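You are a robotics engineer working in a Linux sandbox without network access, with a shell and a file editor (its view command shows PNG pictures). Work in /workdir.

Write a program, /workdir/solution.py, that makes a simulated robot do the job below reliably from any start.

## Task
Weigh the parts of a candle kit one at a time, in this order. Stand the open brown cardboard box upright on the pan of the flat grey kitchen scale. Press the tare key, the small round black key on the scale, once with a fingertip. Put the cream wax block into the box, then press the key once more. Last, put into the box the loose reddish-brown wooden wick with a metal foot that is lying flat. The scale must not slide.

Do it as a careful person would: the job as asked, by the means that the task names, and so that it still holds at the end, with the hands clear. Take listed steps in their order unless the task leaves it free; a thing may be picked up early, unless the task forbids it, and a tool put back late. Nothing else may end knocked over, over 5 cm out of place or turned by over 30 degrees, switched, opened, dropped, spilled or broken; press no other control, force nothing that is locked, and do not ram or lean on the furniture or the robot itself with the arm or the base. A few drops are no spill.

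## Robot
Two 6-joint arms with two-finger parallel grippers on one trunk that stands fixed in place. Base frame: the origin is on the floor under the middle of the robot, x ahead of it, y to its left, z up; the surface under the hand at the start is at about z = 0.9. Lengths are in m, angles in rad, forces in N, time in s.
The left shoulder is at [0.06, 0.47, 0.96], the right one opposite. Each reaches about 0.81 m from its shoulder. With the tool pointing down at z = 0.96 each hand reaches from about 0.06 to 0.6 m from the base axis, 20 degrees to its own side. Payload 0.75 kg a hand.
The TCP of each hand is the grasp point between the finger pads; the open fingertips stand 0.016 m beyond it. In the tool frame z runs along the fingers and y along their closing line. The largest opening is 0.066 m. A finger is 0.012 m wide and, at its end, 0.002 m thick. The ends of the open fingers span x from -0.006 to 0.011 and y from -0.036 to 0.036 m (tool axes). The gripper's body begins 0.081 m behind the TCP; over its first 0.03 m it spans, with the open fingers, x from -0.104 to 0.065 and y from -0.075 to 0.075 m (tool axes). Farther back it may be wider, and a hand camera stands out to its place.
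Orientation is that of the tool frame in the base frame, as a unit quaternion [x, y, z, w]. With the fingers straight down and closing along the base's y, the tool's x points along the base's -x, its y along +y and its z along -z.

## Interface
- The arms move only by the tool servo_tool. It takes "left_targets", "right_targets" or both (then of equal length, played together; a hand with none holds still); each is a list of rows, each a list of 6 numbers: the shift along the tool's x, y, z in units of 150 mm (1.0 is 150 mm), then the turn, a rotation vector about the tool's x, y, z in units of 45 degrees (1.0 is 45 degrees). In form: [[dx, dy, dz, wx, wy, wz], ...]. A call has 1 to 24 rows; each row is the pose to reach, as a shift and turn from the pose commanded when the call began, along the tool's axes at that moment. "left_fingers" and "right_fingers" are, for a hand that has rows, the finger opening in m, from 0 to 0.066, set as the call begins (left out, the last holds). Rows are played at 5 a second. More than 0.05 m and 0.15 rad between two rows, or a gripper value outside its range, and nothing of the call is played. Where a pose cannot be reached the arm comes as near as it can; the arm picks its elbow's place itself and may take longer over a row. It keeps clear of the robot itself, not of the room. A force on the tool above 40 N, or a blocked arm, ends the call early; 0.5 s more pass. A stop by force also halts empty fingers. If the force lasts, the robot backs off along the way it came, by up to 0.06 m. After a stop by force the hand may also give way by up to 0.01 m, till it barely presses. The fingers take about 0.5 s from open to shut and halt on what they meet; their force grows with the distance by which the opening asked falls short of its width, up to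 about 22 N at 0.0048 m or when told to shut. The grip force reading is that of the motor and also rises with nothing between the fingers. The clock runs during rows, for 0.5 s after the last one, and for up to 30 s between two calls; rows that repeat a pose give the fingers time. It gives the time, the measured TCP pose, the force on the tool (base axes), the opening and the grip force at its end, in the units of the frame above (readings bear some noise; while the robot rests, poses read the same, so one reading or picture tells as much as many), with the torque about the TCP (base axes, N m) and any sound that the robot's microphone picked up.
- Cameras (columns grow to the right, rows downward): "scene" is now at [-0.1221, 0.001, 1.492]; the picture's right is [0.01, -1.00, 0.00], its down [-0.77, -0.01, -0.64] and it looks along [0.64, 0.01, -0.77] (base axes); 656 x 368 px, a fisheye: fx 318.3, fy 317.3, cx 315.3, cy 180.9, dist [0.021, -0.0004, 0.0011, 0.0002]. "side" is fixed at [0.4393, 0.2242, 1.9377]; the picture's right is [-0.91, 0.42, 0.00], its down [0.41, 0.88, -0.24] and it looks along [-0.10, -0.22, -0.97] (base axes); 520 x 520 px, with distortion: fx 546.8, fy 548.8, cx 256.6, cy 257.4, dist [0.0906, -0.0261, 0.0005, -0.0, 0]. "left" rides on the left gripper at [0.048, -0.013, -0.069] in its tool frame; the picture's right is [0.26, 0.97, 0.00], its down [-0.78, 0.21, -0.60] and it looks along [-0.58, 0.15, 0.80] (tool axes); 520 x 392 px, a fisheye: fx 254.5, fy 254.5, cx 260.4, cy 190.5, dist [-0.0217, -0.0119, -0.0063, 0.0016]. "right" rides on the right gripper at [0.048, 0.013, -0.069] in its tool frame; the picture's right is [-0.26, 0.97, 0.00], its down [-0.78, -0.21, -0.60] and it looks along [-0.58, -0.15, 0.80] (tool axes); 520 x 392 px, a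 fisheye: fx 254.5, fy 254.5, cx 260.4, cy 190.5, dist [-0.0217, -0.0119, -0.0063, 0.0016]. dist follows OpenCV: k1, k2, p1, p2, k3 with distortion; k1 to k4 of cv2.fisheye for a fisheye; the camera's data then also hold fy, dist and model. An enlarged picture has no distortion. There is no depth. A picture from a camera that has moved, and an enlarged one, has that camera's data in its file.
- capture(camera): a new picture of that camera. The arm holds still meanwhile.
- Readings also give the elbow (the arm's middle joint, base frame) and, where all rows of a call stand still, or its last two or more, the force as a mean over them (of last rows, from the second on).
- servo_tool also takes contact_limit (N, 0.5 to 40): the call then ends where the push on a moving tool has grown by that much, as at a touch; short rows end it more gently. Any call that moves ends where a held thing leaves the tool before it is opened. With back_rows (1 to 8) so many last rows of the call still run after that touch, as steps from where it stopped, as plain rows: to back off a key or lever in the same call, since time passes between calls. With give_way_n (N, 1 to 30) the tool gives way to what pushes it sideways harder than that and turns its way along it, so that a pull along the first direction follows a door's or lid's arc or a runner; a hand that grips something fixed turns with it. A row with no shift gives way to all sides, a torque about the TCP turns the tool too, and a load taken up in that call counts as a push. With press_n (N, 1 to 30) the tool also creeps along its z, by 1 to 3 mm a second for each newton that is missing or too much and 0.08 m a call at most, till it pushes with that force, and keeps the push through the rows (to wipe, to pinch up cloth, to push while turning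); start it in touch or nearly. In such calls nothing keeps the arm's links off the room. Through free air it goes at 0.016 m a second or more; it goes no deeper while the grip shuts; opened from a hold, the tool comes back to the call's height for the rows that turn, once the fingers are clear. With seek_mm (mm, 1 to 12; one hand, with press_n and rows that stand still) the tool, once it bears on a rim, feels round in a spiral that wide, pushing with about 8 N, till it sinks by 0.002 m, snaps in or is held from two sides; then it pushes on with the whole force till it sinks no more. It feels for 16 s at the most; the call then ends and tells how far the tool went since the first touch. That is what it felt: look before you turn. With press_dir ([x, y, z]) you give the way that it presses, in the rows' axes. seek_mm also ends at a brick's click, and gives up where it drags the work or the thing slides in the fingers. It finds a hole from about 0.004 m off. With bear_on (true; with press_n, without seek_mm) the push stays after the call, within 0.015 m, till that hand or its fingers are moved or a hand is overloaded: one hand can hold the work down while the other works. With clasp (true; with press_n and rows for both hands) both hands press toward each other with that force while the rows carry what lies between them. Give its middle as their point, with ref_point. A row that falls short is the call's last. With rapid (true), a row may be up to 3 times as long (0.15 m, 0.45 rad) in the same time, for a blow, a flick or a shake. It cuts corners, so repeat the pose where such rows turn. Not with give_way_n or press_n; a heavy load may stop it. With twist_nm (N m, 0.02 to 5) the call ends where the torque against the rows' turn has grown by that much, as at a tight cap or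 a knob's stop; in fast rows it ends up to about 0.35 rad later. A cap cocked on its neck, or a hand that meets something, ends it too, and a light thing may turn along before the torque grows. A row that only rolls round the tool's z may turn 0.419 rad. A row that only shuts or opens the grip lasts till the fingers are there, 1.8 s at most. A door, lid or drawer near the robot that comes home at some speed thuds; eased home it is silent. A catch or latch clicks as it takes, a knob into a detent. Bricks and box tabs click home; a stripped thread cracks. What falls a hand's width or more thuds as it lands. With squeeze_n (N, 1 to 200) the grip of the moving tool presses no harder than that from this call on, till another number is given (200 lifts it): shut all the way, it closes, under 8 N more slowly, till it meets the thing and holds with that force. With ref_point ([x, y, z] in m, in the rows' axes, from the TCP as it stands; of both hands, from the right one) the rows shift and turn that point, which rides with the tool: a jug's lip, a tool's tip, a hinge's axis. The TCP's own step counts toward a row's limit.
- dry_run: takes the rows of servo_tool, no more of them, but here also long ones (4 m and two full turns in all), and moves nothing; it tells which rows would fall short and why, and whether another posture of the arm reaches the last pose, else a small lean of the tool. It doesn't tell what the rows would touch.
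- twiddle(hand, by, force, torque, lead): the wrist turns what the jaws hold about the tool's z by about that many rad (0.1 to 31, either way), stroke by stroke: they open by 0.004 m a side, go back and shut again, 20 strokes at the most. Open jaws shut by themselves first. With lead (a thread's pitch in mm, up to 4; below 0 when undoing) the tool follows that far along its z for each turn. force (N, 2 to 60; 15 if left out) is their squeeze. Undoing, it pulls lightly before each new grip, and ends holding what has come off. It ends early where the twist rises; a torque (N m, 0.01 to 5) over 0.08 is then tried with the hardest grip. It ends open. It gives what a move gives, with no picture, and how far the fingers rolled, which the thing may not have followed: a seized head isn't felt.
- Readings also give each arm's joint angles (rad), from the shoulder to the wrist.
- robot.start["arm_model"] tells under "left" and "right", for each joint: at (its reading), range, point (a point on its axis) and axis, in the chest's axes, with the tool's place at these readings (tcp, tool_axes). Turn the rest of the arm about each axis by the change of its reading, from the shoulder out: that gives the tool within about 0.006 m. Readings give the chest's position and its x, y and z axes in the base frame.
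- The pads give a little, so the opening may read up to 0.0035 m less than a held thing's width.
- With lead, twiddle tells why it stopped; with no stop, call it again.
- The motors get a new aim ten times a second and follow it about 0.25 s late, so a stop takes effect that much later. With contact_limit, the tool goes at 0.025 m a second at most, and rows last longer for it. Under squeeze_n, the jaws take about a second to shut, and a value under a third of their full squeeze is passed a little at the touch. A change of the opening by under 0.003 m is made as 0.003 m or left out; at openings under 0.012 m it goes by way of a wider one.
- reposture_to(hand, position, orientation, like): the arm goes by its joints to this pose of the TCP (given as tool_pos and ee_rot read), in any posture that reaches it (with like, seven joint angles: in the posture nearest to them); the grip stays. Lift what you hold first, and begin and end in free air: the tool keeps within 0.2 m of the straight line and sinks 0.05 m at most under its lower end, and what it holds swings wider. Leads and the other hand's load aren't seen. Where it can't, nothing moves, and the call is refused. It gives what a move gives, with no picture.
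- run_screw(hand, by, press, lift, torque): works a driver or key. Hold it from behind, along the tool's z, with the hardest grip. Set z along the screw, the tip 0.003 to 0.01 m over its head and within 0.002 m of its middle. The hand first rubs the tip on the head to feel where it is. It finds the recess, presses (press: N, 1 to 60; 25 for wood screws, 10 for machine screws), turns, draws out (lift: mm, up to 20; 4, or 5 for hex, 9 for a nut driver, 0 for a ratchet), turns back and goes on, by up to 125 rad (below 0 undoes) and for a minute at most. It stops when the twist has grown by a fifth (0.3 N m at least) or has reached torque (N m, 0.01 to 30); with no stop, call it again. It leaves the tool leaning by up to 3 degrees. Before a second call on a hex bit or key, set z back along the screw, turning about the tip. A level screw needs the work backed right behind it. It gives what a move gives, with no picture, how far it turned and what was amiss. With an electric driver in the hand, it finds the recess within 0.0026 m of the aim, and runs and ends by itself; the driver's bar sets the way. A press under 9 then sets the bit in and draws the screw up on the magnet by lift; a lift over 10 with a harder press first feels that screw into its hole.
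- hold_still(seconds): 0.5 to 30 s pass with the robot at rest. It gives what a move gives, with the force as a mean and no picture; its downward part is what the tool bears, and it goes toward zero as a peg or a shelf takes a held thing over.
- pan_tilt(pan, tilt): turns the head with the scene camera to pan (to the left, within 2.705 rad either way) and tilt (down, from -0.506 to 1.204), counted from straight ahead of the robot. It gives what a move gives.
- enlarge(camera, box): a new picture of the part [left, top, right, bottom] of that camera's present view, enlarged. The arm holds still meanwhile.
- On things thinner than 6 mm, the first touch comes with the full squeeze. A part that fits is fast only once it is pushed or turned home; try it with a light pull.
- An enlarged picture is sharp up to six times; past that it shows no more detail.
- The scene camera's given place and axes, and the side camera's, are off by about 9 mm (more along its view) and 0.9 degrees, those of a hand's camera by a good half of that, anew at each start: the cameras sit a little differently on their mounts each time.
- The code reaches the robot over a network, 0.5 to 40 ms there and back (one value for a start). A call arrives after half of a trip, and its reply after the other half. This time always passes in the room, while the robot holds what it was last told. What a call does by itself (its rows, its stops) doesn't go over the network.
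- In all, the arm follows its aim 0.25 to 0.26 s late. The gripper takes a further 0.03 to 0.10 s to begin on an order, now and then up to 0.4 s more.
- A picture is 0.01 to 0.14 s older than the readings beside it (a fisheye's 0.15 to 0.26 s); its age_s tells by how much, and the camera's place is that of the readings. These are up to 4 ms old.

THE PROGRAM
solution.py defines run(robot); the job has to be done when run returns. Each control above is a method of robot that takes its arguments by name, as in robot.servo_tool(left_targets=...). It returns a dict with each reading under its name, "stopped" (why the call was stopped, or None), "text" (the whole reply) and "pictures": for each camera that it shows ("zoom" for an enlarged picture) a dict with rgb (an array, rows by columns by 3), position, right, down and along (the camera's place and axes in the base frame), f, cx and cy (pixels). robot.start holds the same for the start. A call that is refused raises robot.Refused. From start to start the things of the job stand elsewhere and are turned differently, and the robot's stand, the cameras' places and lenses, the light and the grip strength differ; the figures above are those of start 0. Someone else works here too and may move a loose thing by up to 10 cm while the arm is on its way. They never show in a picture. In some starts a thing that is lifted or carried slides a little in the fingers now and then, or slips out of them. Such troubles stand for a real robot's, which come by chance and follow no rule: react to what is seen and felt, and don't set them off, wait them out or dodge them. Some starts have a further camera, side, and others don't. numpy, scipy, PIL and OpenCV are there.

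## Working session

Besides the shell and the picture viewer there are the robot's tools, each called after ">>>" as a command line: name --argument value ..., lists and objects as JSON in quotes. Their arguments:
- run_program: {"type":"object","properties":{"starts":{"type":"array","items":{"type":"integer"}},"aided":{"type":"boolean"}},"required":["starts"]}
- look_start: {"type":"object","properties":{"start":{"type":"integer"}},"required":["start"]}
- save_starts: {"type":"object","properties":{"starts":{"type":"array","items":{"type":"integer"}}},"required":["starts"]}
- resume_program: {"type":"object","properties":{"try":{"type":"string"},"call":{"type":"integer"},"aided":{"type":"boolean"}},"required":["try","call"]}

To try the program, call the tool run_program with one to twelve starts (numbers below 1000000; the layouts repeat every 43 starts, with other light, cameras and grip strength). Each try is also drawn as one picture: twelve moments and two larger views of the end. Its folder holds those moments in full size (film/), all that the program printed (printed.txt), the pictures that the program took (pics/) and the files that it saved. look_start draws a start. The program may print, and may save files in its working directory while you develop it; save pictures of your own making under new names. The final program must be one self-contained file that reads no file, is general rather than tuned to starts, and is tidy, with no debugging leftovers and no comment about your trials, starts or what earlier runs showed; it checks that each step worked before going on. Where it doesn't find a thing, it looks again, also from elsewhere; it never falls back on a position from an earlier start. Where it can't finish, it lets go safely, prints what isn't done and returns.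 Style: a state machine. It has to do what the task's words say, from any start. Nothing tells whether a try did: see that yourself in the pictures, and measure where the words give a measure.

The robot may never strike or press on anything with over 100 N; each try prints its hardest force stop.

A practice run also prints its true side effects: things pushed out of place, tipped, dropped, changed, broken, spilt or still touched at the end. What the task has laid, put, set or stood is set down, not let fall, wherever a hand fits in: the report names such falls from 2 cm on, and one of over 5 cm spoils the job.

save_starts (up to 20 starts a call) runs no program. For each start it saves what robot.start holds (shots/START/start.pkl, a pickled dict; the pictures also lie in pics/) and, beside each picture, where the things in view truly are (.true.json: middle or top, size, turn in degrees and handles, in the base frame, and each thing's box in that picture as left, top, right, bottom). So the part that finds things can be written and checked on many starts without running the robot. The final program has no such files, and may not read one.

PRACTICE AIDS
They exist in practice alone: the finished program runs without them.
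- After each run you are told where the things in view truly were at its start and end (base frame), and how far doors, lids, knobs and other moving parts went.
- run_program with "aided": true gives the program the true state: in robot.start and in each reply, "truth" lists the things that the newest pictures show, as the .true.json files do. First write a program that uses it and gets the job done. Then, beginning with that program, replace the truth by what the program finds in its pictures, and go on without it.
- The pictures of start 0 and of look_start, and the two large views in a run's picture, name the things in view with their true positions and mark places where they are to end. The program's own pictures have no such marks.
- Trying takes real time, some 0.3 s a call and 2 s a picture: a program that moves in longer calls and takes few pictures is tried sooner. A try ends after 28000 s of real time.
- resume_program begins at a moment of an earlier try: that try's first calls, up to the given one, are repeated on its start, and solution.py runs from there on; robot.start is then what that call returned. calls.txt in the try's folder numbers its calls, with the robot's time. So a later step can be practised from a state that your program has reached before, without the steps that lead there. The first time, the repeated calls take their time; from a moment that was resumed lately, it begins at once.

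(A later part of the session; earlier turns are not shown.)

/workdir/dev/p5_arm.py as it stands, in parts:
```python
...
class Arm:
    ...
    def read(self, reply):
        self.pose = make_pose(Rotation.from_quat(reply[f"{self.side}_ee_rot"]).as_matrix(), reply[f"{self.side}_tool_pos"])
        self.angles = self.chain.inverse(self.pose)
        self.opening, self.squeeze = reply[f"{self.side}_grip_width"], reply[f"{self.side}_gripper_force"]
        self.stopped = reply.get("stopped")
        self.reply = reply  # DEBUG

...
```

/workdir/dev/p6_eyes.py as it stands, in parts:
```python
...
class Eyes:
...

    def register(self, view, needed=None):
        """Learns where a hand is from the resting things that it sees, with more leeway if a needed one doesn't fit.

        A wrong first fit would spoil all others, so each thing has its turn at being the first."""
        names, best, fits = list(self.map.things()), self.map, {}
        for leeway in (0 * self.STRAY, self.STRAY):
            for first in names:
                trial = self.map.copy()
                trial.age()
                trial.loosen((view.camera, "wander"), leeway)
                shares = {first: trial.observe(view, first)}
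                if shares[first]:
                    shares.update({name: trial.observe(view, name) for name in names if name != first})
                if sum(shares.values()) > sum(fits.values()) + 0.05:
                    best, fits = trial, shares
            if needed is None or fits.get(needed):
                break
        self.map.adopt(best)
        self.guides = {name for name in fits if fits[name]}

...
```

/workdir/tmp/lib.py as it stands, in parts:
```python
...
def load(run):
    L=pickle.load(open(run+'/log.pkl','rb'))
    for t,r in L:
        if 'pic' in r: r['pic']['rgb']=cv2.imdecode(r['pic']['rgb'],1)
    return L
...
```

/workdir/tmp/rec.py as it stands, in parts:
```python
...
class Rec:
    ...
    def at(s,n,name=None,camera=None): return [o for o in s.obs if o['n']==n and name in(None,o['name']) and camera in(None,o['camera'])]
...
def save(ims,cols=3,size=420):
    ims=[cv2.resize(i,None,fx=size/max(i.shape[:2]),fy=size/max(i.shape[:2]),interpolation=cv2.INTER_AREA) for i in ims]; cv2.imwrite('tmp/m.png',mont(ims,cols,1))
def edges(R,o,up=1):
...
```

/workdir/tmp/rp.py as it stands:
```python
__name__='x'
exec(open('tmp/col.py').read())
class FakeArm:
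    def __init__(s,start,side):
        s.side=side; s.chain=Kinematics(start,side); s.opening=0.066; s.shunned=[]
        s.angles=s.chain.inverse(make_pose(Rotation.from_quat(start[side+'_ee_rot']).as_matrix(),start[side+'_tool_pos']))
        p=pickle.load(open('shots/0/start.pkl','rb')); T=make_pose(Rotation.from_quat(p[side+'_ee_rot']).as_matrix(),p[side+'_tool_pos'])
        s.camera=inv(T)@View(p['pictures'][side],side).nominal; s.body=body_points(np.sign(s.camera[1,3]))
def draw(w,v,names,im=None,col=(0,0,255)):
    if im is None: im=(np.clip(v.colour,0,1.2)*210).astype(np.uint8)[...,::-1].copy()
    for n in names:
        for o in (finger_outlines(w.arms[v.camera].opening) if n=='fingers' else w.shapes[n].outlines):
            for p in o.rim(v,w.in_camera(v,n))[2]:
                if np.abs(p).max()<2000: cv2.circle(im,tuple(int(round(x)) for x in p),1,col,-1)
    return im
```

```bash
cd /workdir && cat dev/p1_geometry.py dev/p2_vision.py
```

```text
"""Weigh a candle kit: box on the scale, tare, wax into the box, tare, wick into the box.

The job is a state machine (class Job). Below it are
  - a map that holds the things' poses and the errors of the cameras and arms, fitted to outlines in pictures,
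  - a planner that searches for hand poses that are in reach and clear of the things,
  - a driver that plays joint paths and makes up for the joints' friction.
Poses are 4 x 4 matrices, or stacks of them; lengths are in m and angles in rad.
"""
import math
from collections import Counter, namedtuple
from contextlib import suppress
from enum import Enum, auto

import cv2
import numpy as np
from numpy.linalg import inv, norm
from scipy.ndimage import map_coordinates
from scipy.spatial.transform import Rotation

# ---------------------------------------------------------------- sizes of the things and of the hand

TABLE = 0.9
BOX_SIDE, BOX_HEIGHT, BOX_WALL = 0.125, 0.09, 0.0025
SCALE_SIZE = np.array([0.17, 0.22, 0.018])
PAN_MIDDLE, PAN_SIZE = np.array([0.0, 0.018, 0.018]), np.array([0.146, 0.14])
KEY_TOP, KEY_RADIUS = np.array([0.055, -0.086, 0.021]), 0.009
DISPLAY_MIDDLE, DISPLAY_SIZE = np.array([0.0, -0.086, 0.018]), np.array([0.06, 0.024])
WAX_SIZE, WAX_ROUNDING = np.array([0.07, 0.05, 0.028]), 0.0045
WICK_LENGTH, WICK_WIDTH, WICK_THICKNESS = 0.127, 0.0143, 0.001
FOOT_SIZE, FOOT_MIDDLE = np.array([0.002, 0.019, 0.015]), np.array([-0.0625, 0.0, 0.0])

OPEN = 0.066
FINGERTIP = np.array([0.0036, 0.0, 0.016])
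# Cross-sections of a finger: z, then its span in x, then its span in y counted from the pad.
FINGER_SECTIONS = np.array([[16, -1.3, 8.6, 0, 1.65], [-15, -12.1, 14.8, 2.9, 15.1], [-27, -18.5, 19.5, 4, 21],
                            [-37, -23, 23.5, 5, 25], [-48, -28, 27, 6, 26.5], [-57, -21, 22, 6, 26.5],
                            [-72, -21, 21, 6, 26.5]]) / 1000


# ---------------------------------------------------------------- geometry

def shift(x=0.0, y=0.0, z=0.0):
    x, y, z = np.broadcast_arrays(x, y, z)
    pose = np.tile(np.eye(4), x.shape + (1, 1))
    pose[..., 0, 3], pose[..., 1, 3], pose[..., 2, 3] = x, y, z
    return pose


def turn(axis, angle):
    angle = np.asarray(angle, float)
    i, j = {"x": (1, 2), "y": (2, 0), "z": (0, 1)}[axis]
    pose = np.tile(np.eye(4), angle.shape + (1, 1))
    pose[..., i, i] = pose[..., j, j] = np.cos(angle)
    pose[..., j, i], pose[..., i, j] = np.sin(angle), -np.sin(angle)
    return pose


def make_pose(rotation, position):
    pose = np.eye(4)
    pose[:3, :3], pose[:3, 3] = rotation, position
    return pose


def nudge(six):
    """The pose of a shift and a rotation vector."""
    six = np.array(six, float)
    pose = shift(six[..., 0], six[..., 1], six[..., 2])
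    pose[..., :3, :3] = Rotation.from_rotvec(six[..., 3:]).as_matrix()
    return pose


def nudged(pose, six):
    """The pose shifted along, and turned on the spot about, its parent's axes."""
    change = nudge(six)
    result = change @ pose
    result[..., :3, 3] = change[..., :3, 3] + pose[..., :3, 3]
    return result


def difference(pose, other):
    """What nudges the other pose onto this one."""
    return np.r_[pose[:3, 3] - other[:3, 3], Rotation.from_matrix(pose[:3, :3] @ other[:3, :3].T).as_rotvec()]


def six_of(pose):
    return np.r_[pose[:3, 3], Rotation.from_matrix(pose[:3, :3]).as_rotvec()]


def moved(pose, by):
    """The pose shifted along the base's axes."""
    by = np.asarray(by, float)
    return shift(by[..., 0], by[..., 1], by[..., 2]) @ pose


def apply(pose, points):
    return np.asarray(points) @ np.swapaxes(pose[..., :3, :3], -1, -2) + (
        pose[..., None, :3, 3] if pose.ndim > 2 else pose[:3, 3])


def unit(vectors):
    return vectors / (norm(vectors, axis=-1, keepdims=True) + 1e-12)


def over(value, limit=0.0):
    return np.maximum(value - limit, 0.0)


DOWN = turn("y", math.pi)


def leaning(azimuth, tilt, roll):
    """A tool that points down, leans out towards the azimuth, and has turned about the vertical by roll."""
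    return turn("z", azimuth) @ turn("y", -tilt) @ turn("z", roll - azimuth) @ DOWN


def slant(azimuth, tilt):
    """The upward direction that leans back from the azimuth by tilt."""
    return np.stack([-np.sin(tilt) * np.cos(azimuth), -np.sin(tilt) * np.sin(azimuth), np.cos(tilt)], -1)


def corners(size, middle=(0, 0, 0)):
    signs = np.array([[i, j, k] for i in (-1, 1) for j in (-1, 1) for k in (-1, 1)])
    return signs * np.asarray(size) / 2 + middle


def frame_points(size, middle=(0, 0, 0), spacing=0.008):
    """Points along the twelve edges of a cuboid."""
    ends = corners(size, middle)
    pairs = [(a, a | bit) for a in range(8) for bit in (1, 2, 4) if not a & bit]
    lines = [np.linspace(ends[a], ends[b], 2 + int(norm(ends[a] - ends[b]) / spacing)) for a, b in pairs]
    return np.unique(np.concatenate(lines).round(5), axis=0)


def finger_corners(opening, side, depths):
    x0, x1, y0, y1 = (np.interp(-np.asarray(depths), -FINGER_SECTIONS[:, 0], FINGER_SECTIONS[:, k]) for k in range(1, 5))
    return np.array([[x[n], side * (opening / 2 + y[n]), z] for n, z in enumerate(depths)
                     for x in (x0, x1) for y in (y0, y1)])


def finger_points(opening):
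    return np.concatenate([finger_corners(opening, side, np.arange(0.016, -0.073, -0.008)) for side in (-1, 1)])


def body_points(camera_side):
    """The rail, the hand camera with its stalk, the wrist and the bracket opposite the camera."""
    camera = np.array([0.053, 0.013 * camera_side, -0.082])
    bracket = shift(-0.088, 0, -0.117) @ turn("y", 0.42)
    return np.concatenate([
        frame_points([0.044, 0.152, 0.025], [0, 0, -0.0845]),
        camera + 0.013 * np.r_[np.eye(3), -np.eye(3), unit(corners([1, 1, 1]))],
        np.linspace([0.022, 0, -0.085], camera, 5),
        frame_points([0.064, 0.06, 0.1], [-0.007, 0, -0.15], 0.015),
        apply(bracket, frame_points([0.05, 0.048, 0.028], spacing=0.012)),
        np.linspace([-0.04, 0, -0.105], [-0.064, 0, -0.11], 4)])


def cuboid_distance(points, size, middle=(0, 0, 0)):
    x, y, z = (np.abs(points[..., k] - np.float32(middle[k])) - np.float32(size[k] / 2) for k in range(3))
    return np.sqrt(over(x) ** 2 + over(y) ** 2 + over(z) ** 2) + np.minimum(np.maximum(np.maximum(x, y), z), 0)


def pit_distance(points):
    """The distance to the box's walls for points that are to stay inside them or above the rim."""
    across = BOX_SIDE / 2 - BOX_WALL - np.maximum(np.abs(points[..., 0]), np.abs(points[..., 1]))
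    up = points[..., 2] - BOX_HEIGHT
    return np.sqrt(over(across) ** 2 + over(up) ** 2) + np.minimum(np.maximum(across, up), 0)


def behind_walls(eye, points):
    """Whether the box's walls hide points from an eye, all in the box's frame."""
    lines = points + np.linspace(0, 0.2, 60)[:, None, None] * unit(eye - points)
    inside = np.abs(lines[..., :2]).max(-1) < BOX_SIDE / 2
    before_eye = np.linspace(0, 0.2, 60)[1:, None] < norm(eye - points, axis=-1)
    return ((inside[1:] != inside[:-1]) & (lines[:-1, :, 2] < BOX_HEIGHT + 0.002) & before_eye).any(0)


def clearance(poses, points, things):
    """The least distance from points that ride on each pose to any of the things."""
    least = np.full(poses.shape[:-2], 1.0)
    for thing in things:
        local = apply((inv(thing.pose) @ poses).astype(np.float32), np.asarray(points, np.float32))
        least = np.minimum(least, thing.shape.distance(local).min(-1))
    return least


def lowest(poses, points):
    return (poses[..., 2, :3] @ points.T).min(-1) + poses[..., 2, 3]


def highest(poses, points):
    return (poses[..., 2, :3] @ points.T).max(-1) + poses[..., 2, 3]


class Kinematics:
    """One arm. Its angles: azimuth, upper arm from the vertical, elbow bend, forearm roll, wrist pitch, tool roll."""
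    LOW = np.array([-2.0, -1.2, 0.0, -1.9, 0.3, -2.85])
    HIGH = np.array([2.0, 1.37, 2.7, 1.9, 2.12, 2.85])

    def __init__(self, start, side):
        model = start["arm_model"][side]
        points = np.array(model["point"])
        self.shoulder = np.array(start["chest position"]) + points[1] @ np.array(start["chest axes"])
        self.upper, self.fore = norm(points[3] - points[1]), norm(points[5] - points[3])
        self.hand = norm(np.array(model["tcp"]) - points[5])

    def forward(self, q):
        q = np.moveaxis(np.asarray(q), -1, 0)
        return (shift(*self.shoulder) @ turn("z", q[0]) @ turn("y", q[1]) @ shift(z=self.upper) @ turn("y", q[2])
                @ shift(z=self.fore) @ turn("z", q[3]) @ turn("y", q[4]) @ turn("z", q[5]) @ shift(z=self.hand))

    def wrist(self, pose):
        return pose[..., :3, 3] - self.hand * pose[..., :3, 2] - self.shoulder

    def inverse(self, pose):
        wrist = self.wrist(pose)
        a, b = self.upper, self.fore
        azimuth = np.arctan2(wrist[..., 1], wrist[..., 0])
        bend = np.arccos(np.clip(((wrist ** 2).sum(-1) - a * a - b * b) / (2 * a * b), -1, 0.99))
        upper = (np.arctan2(np.hypot(wrist[..., 0], wrist[..., 1]), wrist[..., 2])
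                 - np.arctan2(b * np.sin(bend), a + b * np.cos(bend)))
        rest = turn("y", -upper - bend) @ turn("z", -azimuth) @ pose
        return np.stack([azimuth, upper, bend, np.arctan2(rest[..., 1, 2], rest[..., 0, 2]),
                         np.arccos(np.clip(rest[..., 2, 2], -1, 1)), np.arctan2(rest[..., 2, 1], -rest[..., 2, 0])], -1)

    def spare_reach(self, pose):
        return self.upper + self.fore - norm(self.wrist(pose), axis=-1)


# ---------------------------------------------------------------- pictures

def tint(colour):
    """Brightness, redness and yellowness of white-balanced colours. Shadows leave the last two alone."""
    level = colour.mean(-1)
    return level, (colour[..., 0] - colour[..., 1]) / (level + 0.02), (colour[..., 1] - colour[..., 2]) / (level + 0.02)


def looks_like(kind, colour):
    level, red, yellow = tint(colour)
    if kind == "box":
        return (level > 0.1) & (yellow > 0.16) & (red > 0.4 * yellow) & (red < 1.05 * yellow)
    if kind == "wick":
        return (level > 0.1) & (red > 0.19) & (red > 1.1 * yellow) & (red < 2.1 * yellow)
    if kind == "wax":
        return (level > 0.4) & (yellow > 0.06) & (yellow < 0.19) & (np.abs(red - 0.03) < 0.05)
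    if kind == "display":
        return (level > 0.3) & (red < -0.055) & (yellow > 0.03)
    return (level < 0.36) & ((red + yellow) * level < 0.045)


class View:
    """A picture, white-balanced on the bench top, with its lens and its camera's nominal pose."""
    ANGLES = np.linspace(0, 1.5, 1501)

    def __init__(self, picture, camera):
        self.camera = camera
        axes = np.column_stack([picture["right"], picture["down"], picture["along"]])
        self.nominal = make_pose(Rotation.from_matrix(axes).as_matrix(), picture["position"])
        self.focal = np.array([picture["f"], picture.get("fy", picture["f"])])
        self.centre = np.array([picture["cx"], picture["cy"]])
        if picture.get("model") == "fisheye":
            stretch = np.polyval(np.r_[np.asarray(picture["dist"])[::-1], 1], self.ANGLES ** 2)
            self.radius = np.maximum.accumulate(self.ANGLES * stretch)
        else:
            self.radius = np.tan(self.ANGLES)
        rgb = np.asarray(picture["rgb"], np.float32)
        self.size = np.array(rgb.shape[1::-1])
        self.colour = cv2.GaussianBlur(rgb / self.white(rgb), (0, 0), 0.8)

    @staticmethod
    def white(rgb):
        """The colour of the bench top: the bright, nearly neutral pixels."""
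        pixels = rgb[::4, ::4].reshape(-1, 3)
        neutral = pixels[(pixels.min(1) > 0.8 * pixels.max(1)) & (pixels.min(1) > 70)]
        if len(neutral) < 200:
            return np.full(3, 230, np.float32)
        level = neutral.mean(1)
        return np.median(neutral[(level >= np.percentile(level, 60)) & (level <= np.percentile(level, 92))], 0)

    def pixels(self, points):
        """Where points in the camera's frame appear."""
        off = np.hypot(points[..., 0], points[..., 1]) + 1e-12
        radius = np.interp(np.arctan2(off, points[..., 2]), self.ANGLES, self.radius)
        return self.centre + self.focal * points[..., :2] * (radius / off)[..., None]

    def rays(self, pixels):
        off = (np.asarray(pixels, float) - self.centre) / self.focal
        radius = norm(off, axis=-1, keepdims=True) + 1e-12
        angle = np.interp(radius, self.radius, self.ANGLES)
        return np.concatenate([off * np.sin(angle) / radius, np.cos(angle)], -1)

    def sample(self, pixels):
        """The colours at the pixels; black off the picture."""
        where = [pixels[..., 1], pixels[..., 0]]
        return np.stack([map_coordinates(self.colour[..., k], where, order=1) for k in range(3)], -1)

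    def blobs(self, kind, least):
        """The contours of the patches of a colour that have at least so many pixels."""
        mask = looks_like(kind, self.colour).astype(np.uint8)
        if kind == "display":
            mask = cv2.morphologyEx(mask, cv2.MORPH_CLOSE, np.ones((3, 3)))
        mask = cv2.morphologyEx(mask, cv2.MORPH_OPEN, np.ones((3, 3)))
        contours = cv2.findContours(mask, cv2.RETR_EXTERNAL, cv2.CHAIN_APPROX_NONE)[0]
        return [contour[:, 0] for contour in contours if cv2.contourArea(contour) >= least]


class Outline:
    """A convex part of one colour: its corners, the radius that rounds them, and corners that aren't its true end."""

    def __init__(self, kind, points, rounding=0.0, open_end=None):
        self.kind, self.points, self.rounding = kind, np.asarray(points), rounding
        self.open_end = np.zeros(len(self.points), bool) if open_end is None else open_end(self.points)

    def rim(self, view, pose):
        """Samples of the silhouette at a pose in the camera's frame: their edges' ends, pixels and outward normals."""
        points = apply(pose, self.points)
        middle = unit(points.mean(0))
        across = unit(np.cross(middle, [0.3, 1, 0.1]))
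        flat = points @ np.column_stack([across, np.cross(middle, across)]) / np.maximum(points @ middle, 1e-3)[:, None]
        hull = cv2.convexHull(flat.astype(np.float32), returnPoints=False)[:, 0]
        ends, shares = [], []
        for a, b in zip(hull, np.roll(hull, -1)):
            if not (self.open_end[a] and self.open_end[b]):
                count = int(np.clip(norm(np.diff(view.pixels(points[[a, b]]), axis=0)) / 4, 1, 40))
                ends += [(a, b) if np.cross(points[a], points[b]) @ middle < 0 else (b, a)] * count
                shares += list((np.arange(count) + 0.5) / count)
        ends, shares = np.array(ends), np.array(shares)[:, None]
        first, second = points[ends[:, 0]], points[ends[:, 1]]
        outward = unit(np.cross(first, second))
        spots = first + shares * (second - first) + self.rounding * outward
        pixels = view.pixels(spots)
        normals = unit(view.pixels(spots + 1e-4 * unit(second - first)) - pixels)[:, ::-1] * [1, -1]
        normals *= np.sign((normals * (view.pixels(spots + 1e-4 * outward) - pixels)).sum(-1, keepdims=True))
        return ends, spots, pixels, normals

    def trace(self, view, pose, reach, box, on_black):
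        """The Edges within so many pixels of the silhouette, where neither the box (a pose, or None) nor the robot hides it.

        Whatever is black is taken for the robot, unless the thing is said to lie on black."""
        ends, spots, pixels, normals = self.rim(view, pose)

        def colours(offsets):
            return view.sample(pixels[:, None] + normals[:, None] * offsets[..., None])

        steps = np.arange(-reach - 4, reach + 5.0)
        inside = looks_like(self.kind, colours(steps))
        windows = np.lib.stride_tricks.sliding_window_view(inside, 9, axis=1)
        scores = windows @ (np.array([1, 1, 1, 1, 0, -1, -1, -1, -1]) / 4) - 0.1 * np.abs(steps[4:-4]) / reach
        offsets = steps[4 + scores.argmax(1)]
        dark = self.kind in ("key", "finger")
        for _ in range(3):
            profile = colours(offsets[:, None] + np.linspace(-3.5, 3.5, 15))
            inner, outer = profile[:, :2].mean(1), profile[:, -2:].mean(1)
            contrast = inner - outer
            weights = contrast - (0.0 if dark else 0.85) * contrast.mean(-1, keepdims=True)
            cover = ((profile - outer[:, None]) * weights[:, None]).sum(-1) / ((contrast * weights).sum(-1)[:, None] + 1e-9)
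            offsets = offsets + 7.5 * (np.clip(cover, -0.2, 1.2).mean(1) - 0.5)
        found = (scores.max(1) > 0.6) & looks_like(self.kind, inner) & (on_black | ~looks_like("black", outer))
        if dark:
            found &= (contrast.mean(-1) < -0.12) & (inner.max(-1) > 0.02)
        beside = colours(np.array([-3.0, 3.0]))
        hidden = looks_like("black", beside)[:, int(dark):].any(1) & (not on_black)
        if self.kind == "box":
            hidden |= looks_like("wax", beside[:, 0])
        elif box is not None:
            behind = behind_walls(inv(box)[:3, 3], apply(inv(box), spots))
            found, hidden = found & ~behind, hidden | behind
        rays = view.rays(pixels + normals * offsets[:, None])
        return Edges(self, view, ends[found], norm(spots[found], axis=-1), rays[found], int((~hidden & ~found).sum()), len(found))


class Edges:
    """Rays to points on a silhouette, with the corners of the edge that each belongs to."""

    def __init__(self, outline, view, ends, distances, rays, missing, wanted):
        self.outline, self.ends, self.distances, self.rays = outline, ends, distances, rays
        self.missing, self.wanted, self.focal = missing, wanted, view.focal[0]

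    def misfit(self, poses):
        """By how many pixels the rays pass outside the silhouette, for a stack of poses in the camera's frame."""
        points = apply(poses, self.outline.points)
        outward = unit(np.cross(points[:, self.ends[:, 0]], points[:, self.ends[:, 1]]))
        return self.focal * ((outward * self.rays).sum(-1) - self.outline.rounding / self.distances)

    def quality(self, agreeing):
        """The share of the silhouette that so many fitting points make; 0 unless they are most of what is in sight."""
        convincing = agreeing >= max(0.62 * (len(self.rays) + self.missing), 0.2 * self.wanted)
        return agreeing / self.wanted if convincing else 0.0


# ---------------------------------------------------------------- shapes

class Shape:
    """One way for a thing to rest, in a frame whose z is up and whose y runs across the place to grip it."""

    def __init__(self, outlines, points, distance, width=0.0, slope=0.0):
        self.outlines, self.points, self.distance, self.width = outlines, points, distance, width
        self.rest = shift(z=-lowest(turn("y", slope), points)) @ turn("y", slope)


Thing = namedtuple("Thing", "shape pose")
KEY_RING = turn("z", np.arange(16) * math.pi / 8)[:, :3, 0] * KEY_RADIUS


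def box_shape():
    size, middle = [BOX_SIDE, BOX_SIDE, BOX_HEIGHT], [0, 0, BOX_HEIGHT / 2]
    return Shape([Outline("box", corners(size, middle))], frame_points(size, middle, 0.02),
                 lambda points: cuboid_distance(points, size, middle), BOX_WALL)


def scale_shape():
    middle = [0, 0, SCALE_SIZE[2] / 2]
    key = np.concatenate([KEY_TOP + 1.02 * KEY_RING - [0, 0, depth] for depth in (0.0005, 0.003)])
    return Shape([Outline("display", corners([*DISPLAY_SIZE, 0.0002], DISPLAY_MIDDLE)), Outline("key", key)],
                 corners(SCALE_SIZE, middle), lambda points: cuboid_distance(points, SCALE_SIZE, middle))


def wax_shape(axes):
    size = WAX_SIZE[axes]
    return Shape([Outline("wax", corners(size - 2 * WAX_ROUNDING), WAX_ROUNDING)], frame_points(size, spacing=0.014),
                 lambda points: cuboid_distance(points, size), size[1])


def wick_shape(axes):
    strip, foot = np.array([WICK_LENGTH, WICK_WIDTH, WICK_THICKNESS])[axes], FOOT_SIZE[axes]
    wood = Outline("wick", corners(strip - [0.004, 0, 0], [0.002, 0, 0]), open_end=lambda points: points[:, 0] < 0)
    return Shape([wood], np.r_[frame_points(strip, spacing=0.016), corners(foot, FOOT_MIDDLE)],
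                 lambda points: np.minimum(cuboid_distance(points, strip), cuboid_distance(points, foot, FOOT_MIDDLE)),
                 strip[1], (foot[2] - strip[2]) / 2 / WICK_LENGTH)


SHAPES = {"scale": [scale_shape()],
          "box": [box_shape()],
          "wax": [wax_shape([0, 1, 2]), wax_shape([0, 2, 1]), wax_shape([1, 2, 0])],
          "wick": [wick_shape([0, 1, 2]), wick_shape([0, 2, 1])]}
PIT = Shape([], SHAPES["box"][0].points, pit_distance)
MIRRORED_BOX = Outline("box", SHAPES["box"][0].outlines[0].points, open_end=lambda points: points[:, 2] < 0.001)


def finger_outlines(opening):
    return [Outline("finger", finger_corners(opening, side, FINGER_SECTIONS[:2, 0]),
                    open_end=lambda points: points[:, 2] < 0) for side in (-1, 1)]
```

```bash
cd /workdir && cat dev/p3_map.py
```

```text
# ---------------------------------------------------------------- the map

def sigmas(position, degrees):
    """Standard deviations of a shift (given in mm) and a turn."""
    return np.r_[np.broadcast_to(position, 3) / 1000, np.radians(np.broadcast_to(degrees, 3))]


class Map:
    """A Kalman filter over the things' poses and the errors of the cameras and arms, in blocks of six numbers."""
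    WANDER = sigmas(1.3, 0.35)

    def __init__(self, arms):
        self.arms = arms
        self.blocks, self.state, self.covariance = {}, np.zeros(0), np.zeros((0, 0))
        self.shapes, self.anchors, self.holders, self.last_angles = {}, {}, {}, {}
        self.reset("scene", sigmas([5, 5, 9], 0.55))
        for side, arm in arms.items():
            self.reset((side, "joints"), np.radians([1.5, 1.5, 1.5, 3.0, 2.0, 3.0]))
            self.reset((side, "base"), sigmas(4, 0.9))
            self.reset((side, "mount"), sigmas([3.5, 3.5, 6.5], 0.4))
            self.reset((side, "wander"), self.WANDER)
            self.last_angles[side] = arm.angles

    def reset(self, name, deviations):
        if name not in self.blocks:
            self.blocks[name] = slice(len(self.state), len(self.state) + 6)
            self.state, self.covariance = np.pad(self.state, (0, 6)), np.pad(self.covariance, (0, 6))
        block = self.blocks[name]
        self.state[block] = self.covariance[block] = self.covariance[:, block] = 0
        self.covariance[block, block] = np.diag(deviations ** 2)

    def loosen(self, name, deviations):
        self.covariance[self.blocks[name], self.blocks[name]] += np.diag(deviations ** 2)

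    def distrust(self, side):
        """Allows for an arm's errors having been learnt wrongly."""
        self.loosen((side, "joints"), np.radians([0.5, 0.5, 0.5, 1.0, 0.7, 1.0]))
        self.loosen((side, "base"), sigmas(3, 0.4))

    def place(self, name, thing, deviations, holder=None):
        """Enters a thing at a pose in the base frame or, with a holder, in the frame of that side's tool."""
        self.shapes[name], self.anchors[name], self.holders[name] = thing.shape, thing.pose, holder
        self.reset(name, deviations)

    def forget(self, name):
        self.anchors.pop(name, None)

    def part(self, name, state=None):
        return (self.state if state is None else state)[..., self.blocks[name]]

    def base_error(self, side, state=None):
        shoulder = self.arms[side].chain.shoulder
        return shift(*shoulder) @ nudge(self.part((side, "base"), state)) @ shift(*-shoulder)

    def tool(self, side, angles=None, state=None):
        """Where a tool truly is at these joint readings."""
        angles = self.arms[side].angles if angles is None else angles
        return (self.base_error(side, state) @ self.arms[side].chain.forward(angles + self.part((side, "joints"), state))
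                @ nudge(self.part((side, "wander"), state)))

    def uncorrected(self, side, poses):
        return inv(self.base_error(side)) @ poses @ inv(nudge(self.part((side, "wander"))))

    def angles_for(self, side, poses):
        """The joint readings at which a tool truly has these poses."""
        return self.arms[side].chain.inverse(self.uncorrected(side, poses)) - self.part((side, "joints"))

    def anchored(self, name, state=None):
        return nudged(self.anchors[name], self.part(name, state))

    def pose(self, name, state=None):
        holder = self.holders[name]
        return self.anchored(name, state) if holder is None else self.tool(holder, None, state) @ self.anchored(name, state)

    def things(self):
        """The things that aren't in a hand."""
        return {name: Thing(self.shapes[name], self.pose(name)) for name in self.anchors if self.holders[name] is None}

    def copy(self):
        twin = Map.__new__(Map)
        twin.__dict__ = {key: value.copy() for key, value in self.__dict__.items()}
        return twin

    def adopt(self, twin):
        self.__dict__ = twin.__dict__

    def ground(self, name, spot):
        """The height of what a thing would rest on at a spot: the box's floor, the scale or the bench."""
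        things = {key: thing.pose for key, thing in self.things().items() if key != name}
        for key, size, top in (("box", BOX_SIDE, BOX_WALL), ("scale", SCALE_SIZE[:2], SCALE_SIZE[2])):
            if key in things and (np.abs(apply(inv(things[key]), [*spot, TABLE])[:2]) < size / 2).all():
                return things[key][2, 3] + top
        return TABLE

    def mount(self, side, state=None):
        return self.arms[side].camera @ nudge(self.part((side, "mount"), state))

    def camera(self, view, state=None):
        if view.camera == "scene":
            return view.nominal @ nudge(self.part("scene", state))
        arm = self.arms[view.camera]
        return self.tool(arm.side, arm.chain.inverse(view.nominal @ inv(arm.camera)), state) @ self.mount(arm.side, state)

    def in_camera(self, view, name, state=None):
        if name == "fingers":
            return inv(self.mount(view.camera, state))
        if self.holders[name] == view.camera:
            return inv(self.mount(view.camera, state)) @ self.anchored(name, state)
        return inv(self.camera(view, state)) @ self.pose(name, state)

    def pixels(self, view, points):
        return view.pixels(apply(inv(self.camera(view)), points))

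    def age(self):
        """Lets each arm's error at its last posture fade with the way that it has gone since."""
        for side, arm in self.arms.items():
            kept = math.exp(-norm((arm.angles - self.last_angles[side]) * [1, 1, 0.7, 0.5, 0.5, 0.3]) / 0.6)
            block = self.blocks[side, "wander"]
            self.state[block] *= kept
            self.covariance[block] *= kept
            self.covariance[:, block] *= kept
            self.loosen((side, "wander"), self.WANDER * math.sqrt(1 - kept ** 2))
            self.last_angles[side] = arm.angles

    def observe(self, view, name):
        """Learns from how a picture shows a thing, or the fingers. Returns the share of its outlines that fits."""
        if name == "fingers":
            return self.fit(view, name, finger_outlines(self.arms[view.camera].opening))
        outlines = self.shapes[name].outlines
        if name == "box" and self.ground(name, self.pose(name)[:2, 3]) > TABLE:
            outlines = [MIRRORED_BOX]
        may_lie_on_black = name in ("wax", "wick") and not self.holders[name]
        return (may_lie_on_black and self.fit(view, name, outlines, True)) or self.fit(view, name, outlines)

    def fit(self, view, name, outlines, on_black=False):
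        """An iterated update of the filter, with edges that are sought ever nearer to where it puts the outlines."""
        self.age()
        self.reset("picture", sigmas(0.4, 0.4))
        millimetre = 0.001 * view.focal[0] / norm(self.in_camera(view, name)[:3, 3])
        self.reset("fringe", np.full(6, 0.3 + 0.2 * millimetre))
        information = inv(self.covariance)
        probes = np.r_[np.zeros((1, len(self.state))), 1e-6 * np.eye(len(self.state))]

        def relative(states):
            return self.in_camera(view, name, states) @ nudge(self.part("picture", states))

        state = self.state.copy()
        box = self.in_camera(view, "box") if "box" in self.anchors else None
        pixels = view.pixels(apply(relative(state + probes), outlines[0].points))
        if not (np.abs(pixels[0] - view.size / 2) < view.size / 2).all(-1).any():
            return 0.0
        slopes = (pixels[1:] - pixels[0]).reshape(len(state), -1) / 1e-6
        doubt = np.clip(3 * np.sqrt(np.median((slopes * (self.covariance @ slopes)).sum(0))), 4, 50)
        for reach in [round(doubt * 0.6 ** k) for k in range(-1, 7) if doubt * 0.6 ** k > 3] + [3, 3]:
            traced = [outline.trace(view, relative(state), reach, box, on_black) for outline in outlines]
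            if sum(len(edges.rays) for edges in traced) < 10:
                return 0.0
            for _ in range(3):
                poses, fringes = relative(state + probes), self.part("fringe", state + probes)
                parts = [edges.misfit(poses) - fringes[:, k, None] for k, edges in enumerate(traced)]
                misfits = np.concatenate(parts, 1)
                slopes = (misfits[1:] - misfits[0]) / 1e-6
                weights = min(1.0, 60 / misfits.shape[1]) / (max(0.7, reach / 4) ** 2 + misfits[0] ** 2)
                normal = information + (slopes * weights) @ slopes.T
                state = state - np.linalg.solve(normal, information @ (state - self.state) + slopes @ (weights * misfits[0]))
        shares = [edges.quality((np.abs(part[0]) < 1.0 + 0.4 * millimetre).sum()) for edges, part in zip(traced, parts)]
        surprise = (state - self.state) @ information @ (state - self.state)
        FIT[:] = [[(int((np.abs(part[0]) < 1.0 + 0.4 * millimetre).sum()), len(e.rays) + e.missing, e.wanted) for e, part in zip(traced, parts)], round(float(surprise)), round(float(np.median(np.abs(misfits[0]))), 2)]  # DEBUG
        fitting = [outline for outline, share in zip(outlines, shares) if share]
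        if len(fitting) < len(outlines):
            return self.fit(view, name, fitting, on_black) * len(fitting) / len(outlines) if fitting else 0.0
        if surprise > 35:
            return 0.0
        covariance = inv(normal)
        self.state, self.covariance = state, (covariance + covariance.T) / 2
        return float(np.mean(shares))


# ---------------------------------------------------------------- finding things

Guess = namedtuple("Guess", "misfit oddness askew thing")
# How things can lean that have come to rest on the scale's edge or against the box.
LEANS = {"wax": [turn(axis, angle) for axis in "xy" for angle in (0.3, 0.62)], "box": [turn("x", 0.18)],
         "wick": [turn("y", angle) for angle in (-0.22, 0.22)]}


def guesses(world, view, name):
    """Ways for a thing to rest that explain a patch of its colour, the best first."""
    camera = world.camera(view)
    eye = camera[:3, 3]
    directions = turn("z", np.arange(24) * math.pi / 12)[:, :2, 0]
    yaws = turn("z", np.arange(90) * math.pi / 45)

    def cast(rays, height):
        return eye[:2] + rays[..., :2] * (height - eye[2]) / np.minimum(rays[..., 2:], -1e-3)

    def attitudes(rays):
        for rank, shape in enumerate(SHAPES[name]):
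            rise = apply(shape.rest, shape.outlines[0].points)[:, 2].mean()
            spot = cast(rays, TABLE + SCALE_SIZE[2] + rise).mean(0)
            yield shape, shift(z=TABLE if name == "scale" else world.ground(name, spot)) @ shape.rest, rank, False
            if name != "scale" and "scale" in world.anchors:
                if clearance(shift(*spot, TABLE), np.zeros((1, 3)), [world.things()["scale"]]) < shape.points[:, 0].max():
                    for lean in LEANS[name]:
                        yield shape, shift(z=TABLE - lowest(lean, shape.points)) @ lean, 1.5, True

    found = []
    for contour in view.blobs(SHAPES[name][0].outlines[0].kind, 60):
        rays = view.rays(contour) @ camera[:3, :3].T
        for shape, attitude, oddness, askew in attitudes(rays):
            outline = shape.outlines[0]
            size, height = norm(np.ptp(outline.points, axis=0)), apply(attitude, outline.points)[:, 2].mean()
            patch = cast(rays, height)
            middle = patch.mean(0)
            if not (0.15 < middle[0] < 0.9 and abs(middle[1]) < 0.8 and 0.4 < norm(np.ptp(patch, axis=0)) / size < 2):
                continue
            extent = (patch @ directions.T).max(0)
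            poses = shift(*middle) @ yaws @ attitude
            for _ in range(4):
                shadow = cast(apply(poses, outline.points) - eye, height)
                misfit = extent - (shadow @ directions.T).max(1) - outline.rounding
                poses = moved(poses, np.pad(misfit @ directions / 12, ((0, 0), (0, 1))))
            scores = np.abs(misfit).mean(1) / size + 0.015 * oddness
            best = scores.argmin()
            if scores[best] < 0.1:
                both_ways = [poses[best], poses[(best + 45) % 90]] if name in ("scale", "wick") else [poses[best]]
                pose = min(both_ways, key=lambda pose: end_brightness(view, inv(camera) @ pose, name))
                found.append(Guess(scores[best], oddness, askew, Thing(shape, pose)))
    return sorted(found, key=lambda guess: guess.misfit)


def end_brightness(view, pose, name):
    """How bright it is where the dark end of a thing would be: the scale's key, or the wick's foot with its shadow."""
    foot = [frame_points([0.004, width, 0.014], FOOT_MIDDLE - [0.001, 0, 0], 0.003) for width in (0.01, 0.022)]
    points = KEY_TOP + 0.7 * KEY_RING if name == "scale" else np.concatenate(foot)
    colours = view.sample(view.pixels(apply(pose, points)))
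    return np.where(looks_like("wick", colours), 0.9, colours.mean(-1)).mean()


def reads_zero(view, scale):
    """Whether a scale (a pose in the camera's frame) shows "0 g", by the four strokes that the display's midline crosses.

    None where there is no centred text to be seen."""
    across, up = np.meshgrid(np.linspace(-0.44, 0.44, 130), [-0.01, 0.02, 0.05])
    spots = DISPLAY_MIDDLE + np.stack([across * DISPLAY_SIZE[0], up * DISPLAY_SIZE[1], 0 * up], -1)
    level = view.sample(view.pixels(apply(scale, spots)))[..., 1].mean(0)
    blank = np.percentile(level, 75)
    ink = level < 0.45 * level.min() + 0.55 * blank
    borders = across[0, np.flatnonzero(np.diff(ink))]
    if level.min() > 0.75 * blank or ink[0] or ink[-1] or len(borders) < 6 or abs(borders[0] + borders[-1]) > 0.1:
        return None
    return bool(len(borders) == 8 and borders[-1] - borders[0] < 0.58)


class Clutter:
    """How high other things on the bench can be at most: whatever is seen against bare bench is empty space."""
    CELL, ORIGIN, SHAPE, TOP = 0.01, np.array([0.1, -0.85]), (85, 150), 0.24

    def __init__(self, view, camera, things):
        smooth = cv2.GaussianBlur(view.colour, (0, 0), 1.0)
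        level, red, yellow = tint(smooth)
        contrast = cv2.morphologyEx(level, cv2.MORPH_GRADIENT, np.ones((3, 3)))
        taken = ((level < 0.55) | (np.hypot(red, yellow) > 0.045) | (contrast > 0.05)).astype(np.uint8)
        for shape, pose in things:
            hull = cv2.convexHull(view.pixels(apply(inv(camera) @ pose, shape.points)).astype(np.int32))
            cv2.fillConvexPoly(taken, hull, 0)
            cv2.polylines(taken, [hull], True, 0, int(0.035 * view.focal[0]))
        taken = cv2.morphologyEx(cv2.morphologyEx(taken, cv2.MORPH_CLOSE, np.ones((13, 13))), cv2.MORPH_OPEN, np.ones((5, 5)))
        cells = np.stack(np.meshgrid(*map(np.arange, self.SHAPE), np.arange(0.0, self.TOP / self.CELL), indexing="ij"), -1)
        pixels = view.pixels(apply(inv(camera), cells * self.CELL + [*self.ORIGIN, TABLE + 0.003]))
        blocked = map_coordinates(taken, [pixels[..., 1], pixels[..., 0]], order=0, cval=1)
        self.heights = np.cumprod(blocked, -1).sum(-1) * self.CELL
        self.room = cv2.distanceTransform((self.heights == 0).astype(np.uint8), cv2.DIST_L2, 5) * self.CELL
        self.taken = taken  # DEBUG

    def lookup(self, grid, points):
        cells = np.clip(((points[..., :2] - self.ORIGIN) / self.CELL + 0.5).astype(int), 0, np.array(self.SHAPE) - 1)
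        return grid[cells[..., 0], cells[..., 1]]

    def depth(self, poses, points):
        """How far points that ride on each pose dip, at most, into space that may be taken."""
        placed = apply(poses, points)
        return over(TABLE + self.lookup(self.heights, placed) - placed[..., 2]).max(-1)
```

```bash
cd /workdir && sed -n 14,62p runs/028_start139/trace.txt | cut -c1-200; cat tmp/rec.py
```

```text
    guess 0.037 1.5 1 0.82
    #11 scene: wick 0.92 e[15,23,17] |
    guess 0.041 1.5 0 0.92
    #12 scene: wick 0.82 e[26,22,14] |
    guess 0.043 1.5 0 0.82
    #13 scene: wick 0.96 e[25,18,0] |
    guess 0.046 0 0 0.96
find wick scene 0.96 True 6
== NEXT_STEP box
  box on pan [-319.   -26.3] 17.830635778489878
== APPROACH box
  plan left cost 1.0 take tilt 37 put tilt 37 3.891 0. 0.026 0.641 0. 0. -0.015 0. 0. 0. 3.745 -0.005 -0.005 -0.526
    #16 scene: box 0.91 e[17,17,0] |
    #17 left: fingers 0.78 |
    #17 left: box 1.00 | shift 18
== GRASP box
  refined left cost 1.0 take tilt 37 put tilt 37 3.861 0. 0.026 0.64 0. 0. -0.005 0. 0. 0. 3.586 -0.004 -0.004 -0.52
  MOVED 19 open gift box [-51.  27.   0.] tilt 0
    #21 scene: box 0.84 e[14,15,0] |
    guess 0.028 0 0 0.84
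find box scene 0.84 True 1
    #22 left: fingers 0.79 |
    #22 left: box 1.00 | wax 1.00 | shift 2
== APPROACH box
  plan left cost 0.9 take tilt 36 put tilt 37 3.325 -0. 0.026 0.638 0. 0. -0.002 0. 0. 0. 3.706 -0.004 -0.004 -0.521
    #25 scene: box 0.96 e[14,15,0] |
    #26 left: fingers 1.00 |
    #26 left: box 1.00 | wax 1.00 | shift 1
== GRASP box
  refined left cost 1.0 take tilt 36 put tilt 37 3.219 -0. 0.026 0.638 0. 0. 0.006 0. 0. 0. 3.762 -0.004 -0.004 -0.521
    #28 scene: box 0.82 e[14,15,0] |
    #29 left: fingers 0.33 |
    #29 left:  shift 0
find box left 0.45 False 0
SETBACK the left hand's camera does not make out the box 
== RECOVER box
== NEXT_STEP box
  box on pan [-345.4  -77.7] 17.866043952563132
== APPROACH box
  plan left cost 1.2 take tilt 37 put tilt 37 5.149 0. 0.026 0.639 0. 0. 0.004 0. 0. 0. 2.903 -0.004 0.003 -0.521
    #33 scene: box 1.00 e[14,15,0] |
    #34 left: fingers 0.67 |
    #34 left: box 1.00 | shift 2
== GRASP box
  refined left cost 1.2 take tilt 37 put tilt 37 5.279 0. 0.026 0.64 0. 0. 0.001 0. 0. 0. 2.792 -0.004 0.004 -0.52
    #36 scene: box 0.79 e[14,15,0] |
    #37 left: fingers 0.58 |
    #37 left: box 1.00 | shift 1
  refined left cost 1.2 take tilt 37 put tilt 37 5.137 0. 0.026 0.64 0. 0. 0.001 0. 0. 0. 2.781 -0.004 0.004 -0.521
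exec(open('tmp/rp.py').read())
class Rec:
    def __init__(s,run):
        s.obs,s.pics=pickle.load(open(run+'/rec.pkl','rb')); s.start=pickle.load(open(run+'/moves.pkl','rb'))[0]; s.cache={}
        s.arms={h:FakeArm(s.start,h) for h in('left','right')}
    def view(s,o):
        if o['view'] not in s.cache:
            p=dict(s.pics[o['view']]); p['rgb']=cv2.imdecode(p['rgb'],1); s.cache={o['view']:View(p,o['camera'])}
        return s.cache[o['view']]
    def world(s,o):
        w=Map.__new__(Map); w.__dict__={k:v.copy() for k,v in o['map'].items()}; w.shapes={n:SHAPES[n][i] for n,i in w.shapes.items()}; w.arms=s.arms
        for h,a in s.arms.items(): a.angles,a.opening,a.camera=o['arms'][h]
        return w
    def at(s,n,name=None,camera=None): return [o for o in s.obs if o['n']==n and name in(None,o['name']) and camera in(None,o['camera'])]
    def show(s,o):
        w,v=s.world(o),s.view(o); im=draw(w,v,[o['name']],None,(255,0,0)); FIT[:]=[]; r=w.observe(v,o['name']); print(o['n'],o['camera'],o['name'],round(o['share'],2),'now',round(r,2),FIT)
        if r: draw(w,v,[o['name']],im)
        cv2.putText(im,f"{o['n']} {o['name']} {r:.2f}",(5,20),0,0.6,(0,200,255),2); return im
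def save(ims,cols=3,size=420):
    ims=[cv2.resize(i,None,fx=size/max(i.shape[:2]),fy=size/max(i.shape[:2]),interpolation=cv2.INTER_AREA) for i in ims]; cv2.imwrite('tmp/m.png',mont(ims,cols,1))
def edges(R,o,up=1):
    w,v=R.world(o),R.view(o); log=[]; old=Outline.trace
    def t(self,view,pose,reach,box,ob):
        e=old(self,view,pose,reach,box,ob); log.append((self,pose,e)); return e
    Outline.trace=t; FIT[:]=[]; r=w.observe(v,o['name']); Outline.trace=old
    im=(np.clip(v.colour,0,1.2)*210).astype(np.uint8)[...,::-1].copy(); im=cv2.resize(im,None,fx=up,fy=up); done=set()
    for ol,pose,e in log[::-1]:
        if id(ol) in done: break
        done.add(id(ol))
        for p in ol.rim(v,pose)[2]:
            if np.abs(p).max()<2000: cv2.circle(im,tuple(int(round((x+.5)*up)) for x in p),1,(0,0,255),-1)
        if len(e.rays):
            for p,m in zip(v.pixels(e.rays),e.misfit(pose[None])[0]): cv2.circle(im,tuple(int(round((x+.5)*up)) for x in p),2,(0,255,0) if abs(m)<1.5 else (255,0,0),-1)
    cv2.putText(im,f"{o['n']} {o['name']} {r:.2f} {FIT[:2]}",(5,20),0,0.6,(0,200,255),2); return im
```

```bash
cd /workdir && cat > tmp/v139.py <<'E'
exec(open('tmp/rec.py').read())
R=Rec('runs/028_start139')
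ims=[]
for n in (26,29,37):
    o=R.at(n,'register')[0]; o=dict(o,name='box')
    ims.append(edges(R,o))
    o=R.at(n,'fingers')[0]; ims.append(edges(R,o))
save(ims[0::2]+ims[1::2],3,520)
E
python3 tmp/v139.py
```

```text
(no output)
```

View /workdir/tmp/m.png

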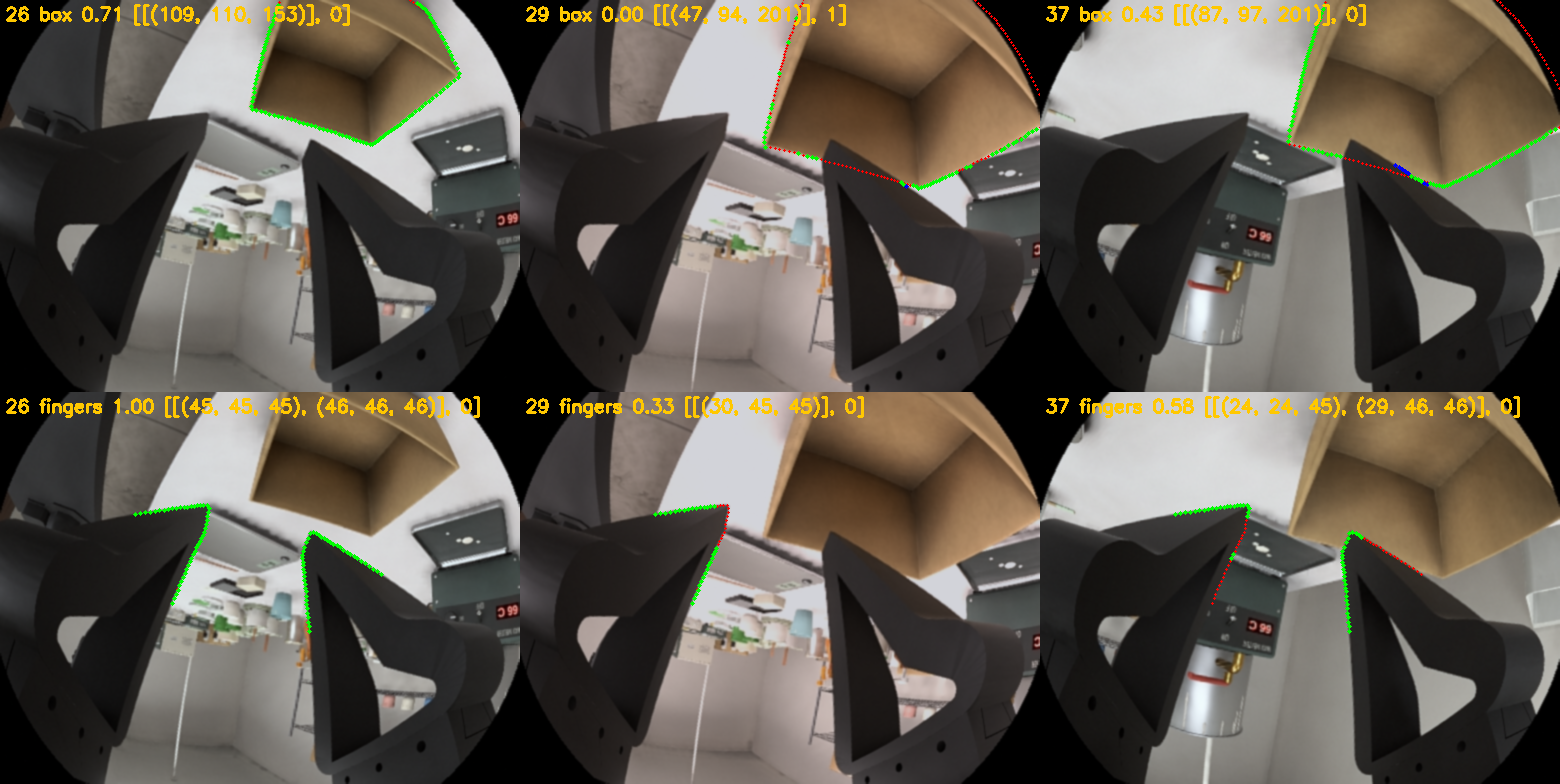

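```bash
cd /workdir && cat > tmp/wb.py <<'E'
import pickle,cv2,numpy as np,glob,sys
np.set_printoptions(precision=2,suppress=True,linewidth=200)
def white(rgb):
    pixels = rgb[::4, ::4].reshape(-1, 3)
    neutral = pixels[(pixels.min(1) > 0.8 * pixels.max(1)) & (pixels.min(1) > 70)]
    if len(neutral) < 200: return np.full(3, 230, np.float32),0
    level = neutral.mean(1)
    return np.median(neutral[(level >= np.percentile(level, 60)) & (level <= np.percentile(level, 92))], 0), (neutral.max(1)>=253).mean()
run=sys.argv[1]
obs,pics=pickle.load(open(run+'/rec.pkl','rb'))
cam={o['view']:o['camera'] for o in obs}
for k,p in enumerate(pics):
    if cam.get(k) in ('left','right'):
        rgb=cv2.imdecode(p['rgb'],1).astype(np.float32); w,c=white(rgb)
        print(p['n'],cam[k],w,(w/w[1])[[0,2]],'clip %.2f'%c)
E
python3 tmp/wb.py runs/028_start139 | head -40
```

```text
17 left [255. 250. 245.] [1.02 0.98] clip 0.32
22 left [249. 235. 231.] [1.06 0.98] clip 0.15
26 left [233. 216. 211.] [1.08 0.98] clip 0.00
29 left [254. 253. 246.] [1.   0.97] clip 0.24
34 left [216. 198. 194.] [1.09 0.98] clip 0.00
37 left [217. 200. 196.] [1.09 0.98] clip 0.00
45 left [231. 215. 210.] [1.07 0.98] clip 0.00
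50 left [238. 227. 223.] [1.05 0.98] clip 0.00
56 left [255. 255. 255.] [1. 1.] clip 0.32
67 left [255. 249. 244.] [1.02 0.98] clip 0.32
70 left [237. 222. 217.] [1.07 0.98] clip 0.00
74 left [243. 226. 221.] [1.08 0.98] clip 0.02
76 left [245. 227. 222.] [1.08 0.98] clip 0.08
78 left [177. 166. 159.] [1.07 0.96] clip 0.00
86 left [171. 160. 154.] [1.07 0.96] clip 0.00
93 right [238. 239. 239.] [1. 1.] clip 0.11
96 right [210. 209. 207.] [1.   0.99] clip 0.00
104 right [193. 192. 193.] [1.01 1.01] clip 0.01
108 right [223. 224. 226.] [1.   1.01] clip 0.00
116 right [224. 227. 231.] [0.99 1.02] clip 0.00
119 right [223. 225. 230.] [0.99 1.02] clip 0.01
127 right [234. 237. 241.] [0.99 1.02] clip 0.10
133 right [230. 232. 235.] [0.99 1.01] clip 0.00
137 right [220.  221.  223.5] [1.   1.01] clip 0.00
146 right [230. 232. 236.] [0.99 1.02] clip 0.00
152 left [255. 240. 235.] [1.06 0.98] clip 0.34
156 left [255. 242. 237.] [1.05 0.98] clip 0.39
158 left [254. 235. 230.] [1.08 0.98] clip 0.26
160 left [181. 170. 164.] [1.06 0.96] clip 0.00
168 left [186. 174. 168.] [1.07 0.97] clip 0.00
176 right [246. 249. 253.] [0.99 1.02] clip 0.27
179 right [223. 226. 231.] [0.99 1.02] clip 0.01
187 right [235. 238. 243.] [0.99 1.02] clip 0.03
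192 right [211. 211. 213.] [1.   1.01] clip 0.00
196 right [209. 209. 211.] [1.   1.01] clip 0.01
205 right [213.  213.  215.5] [1.   1.01] clip 0.00
```

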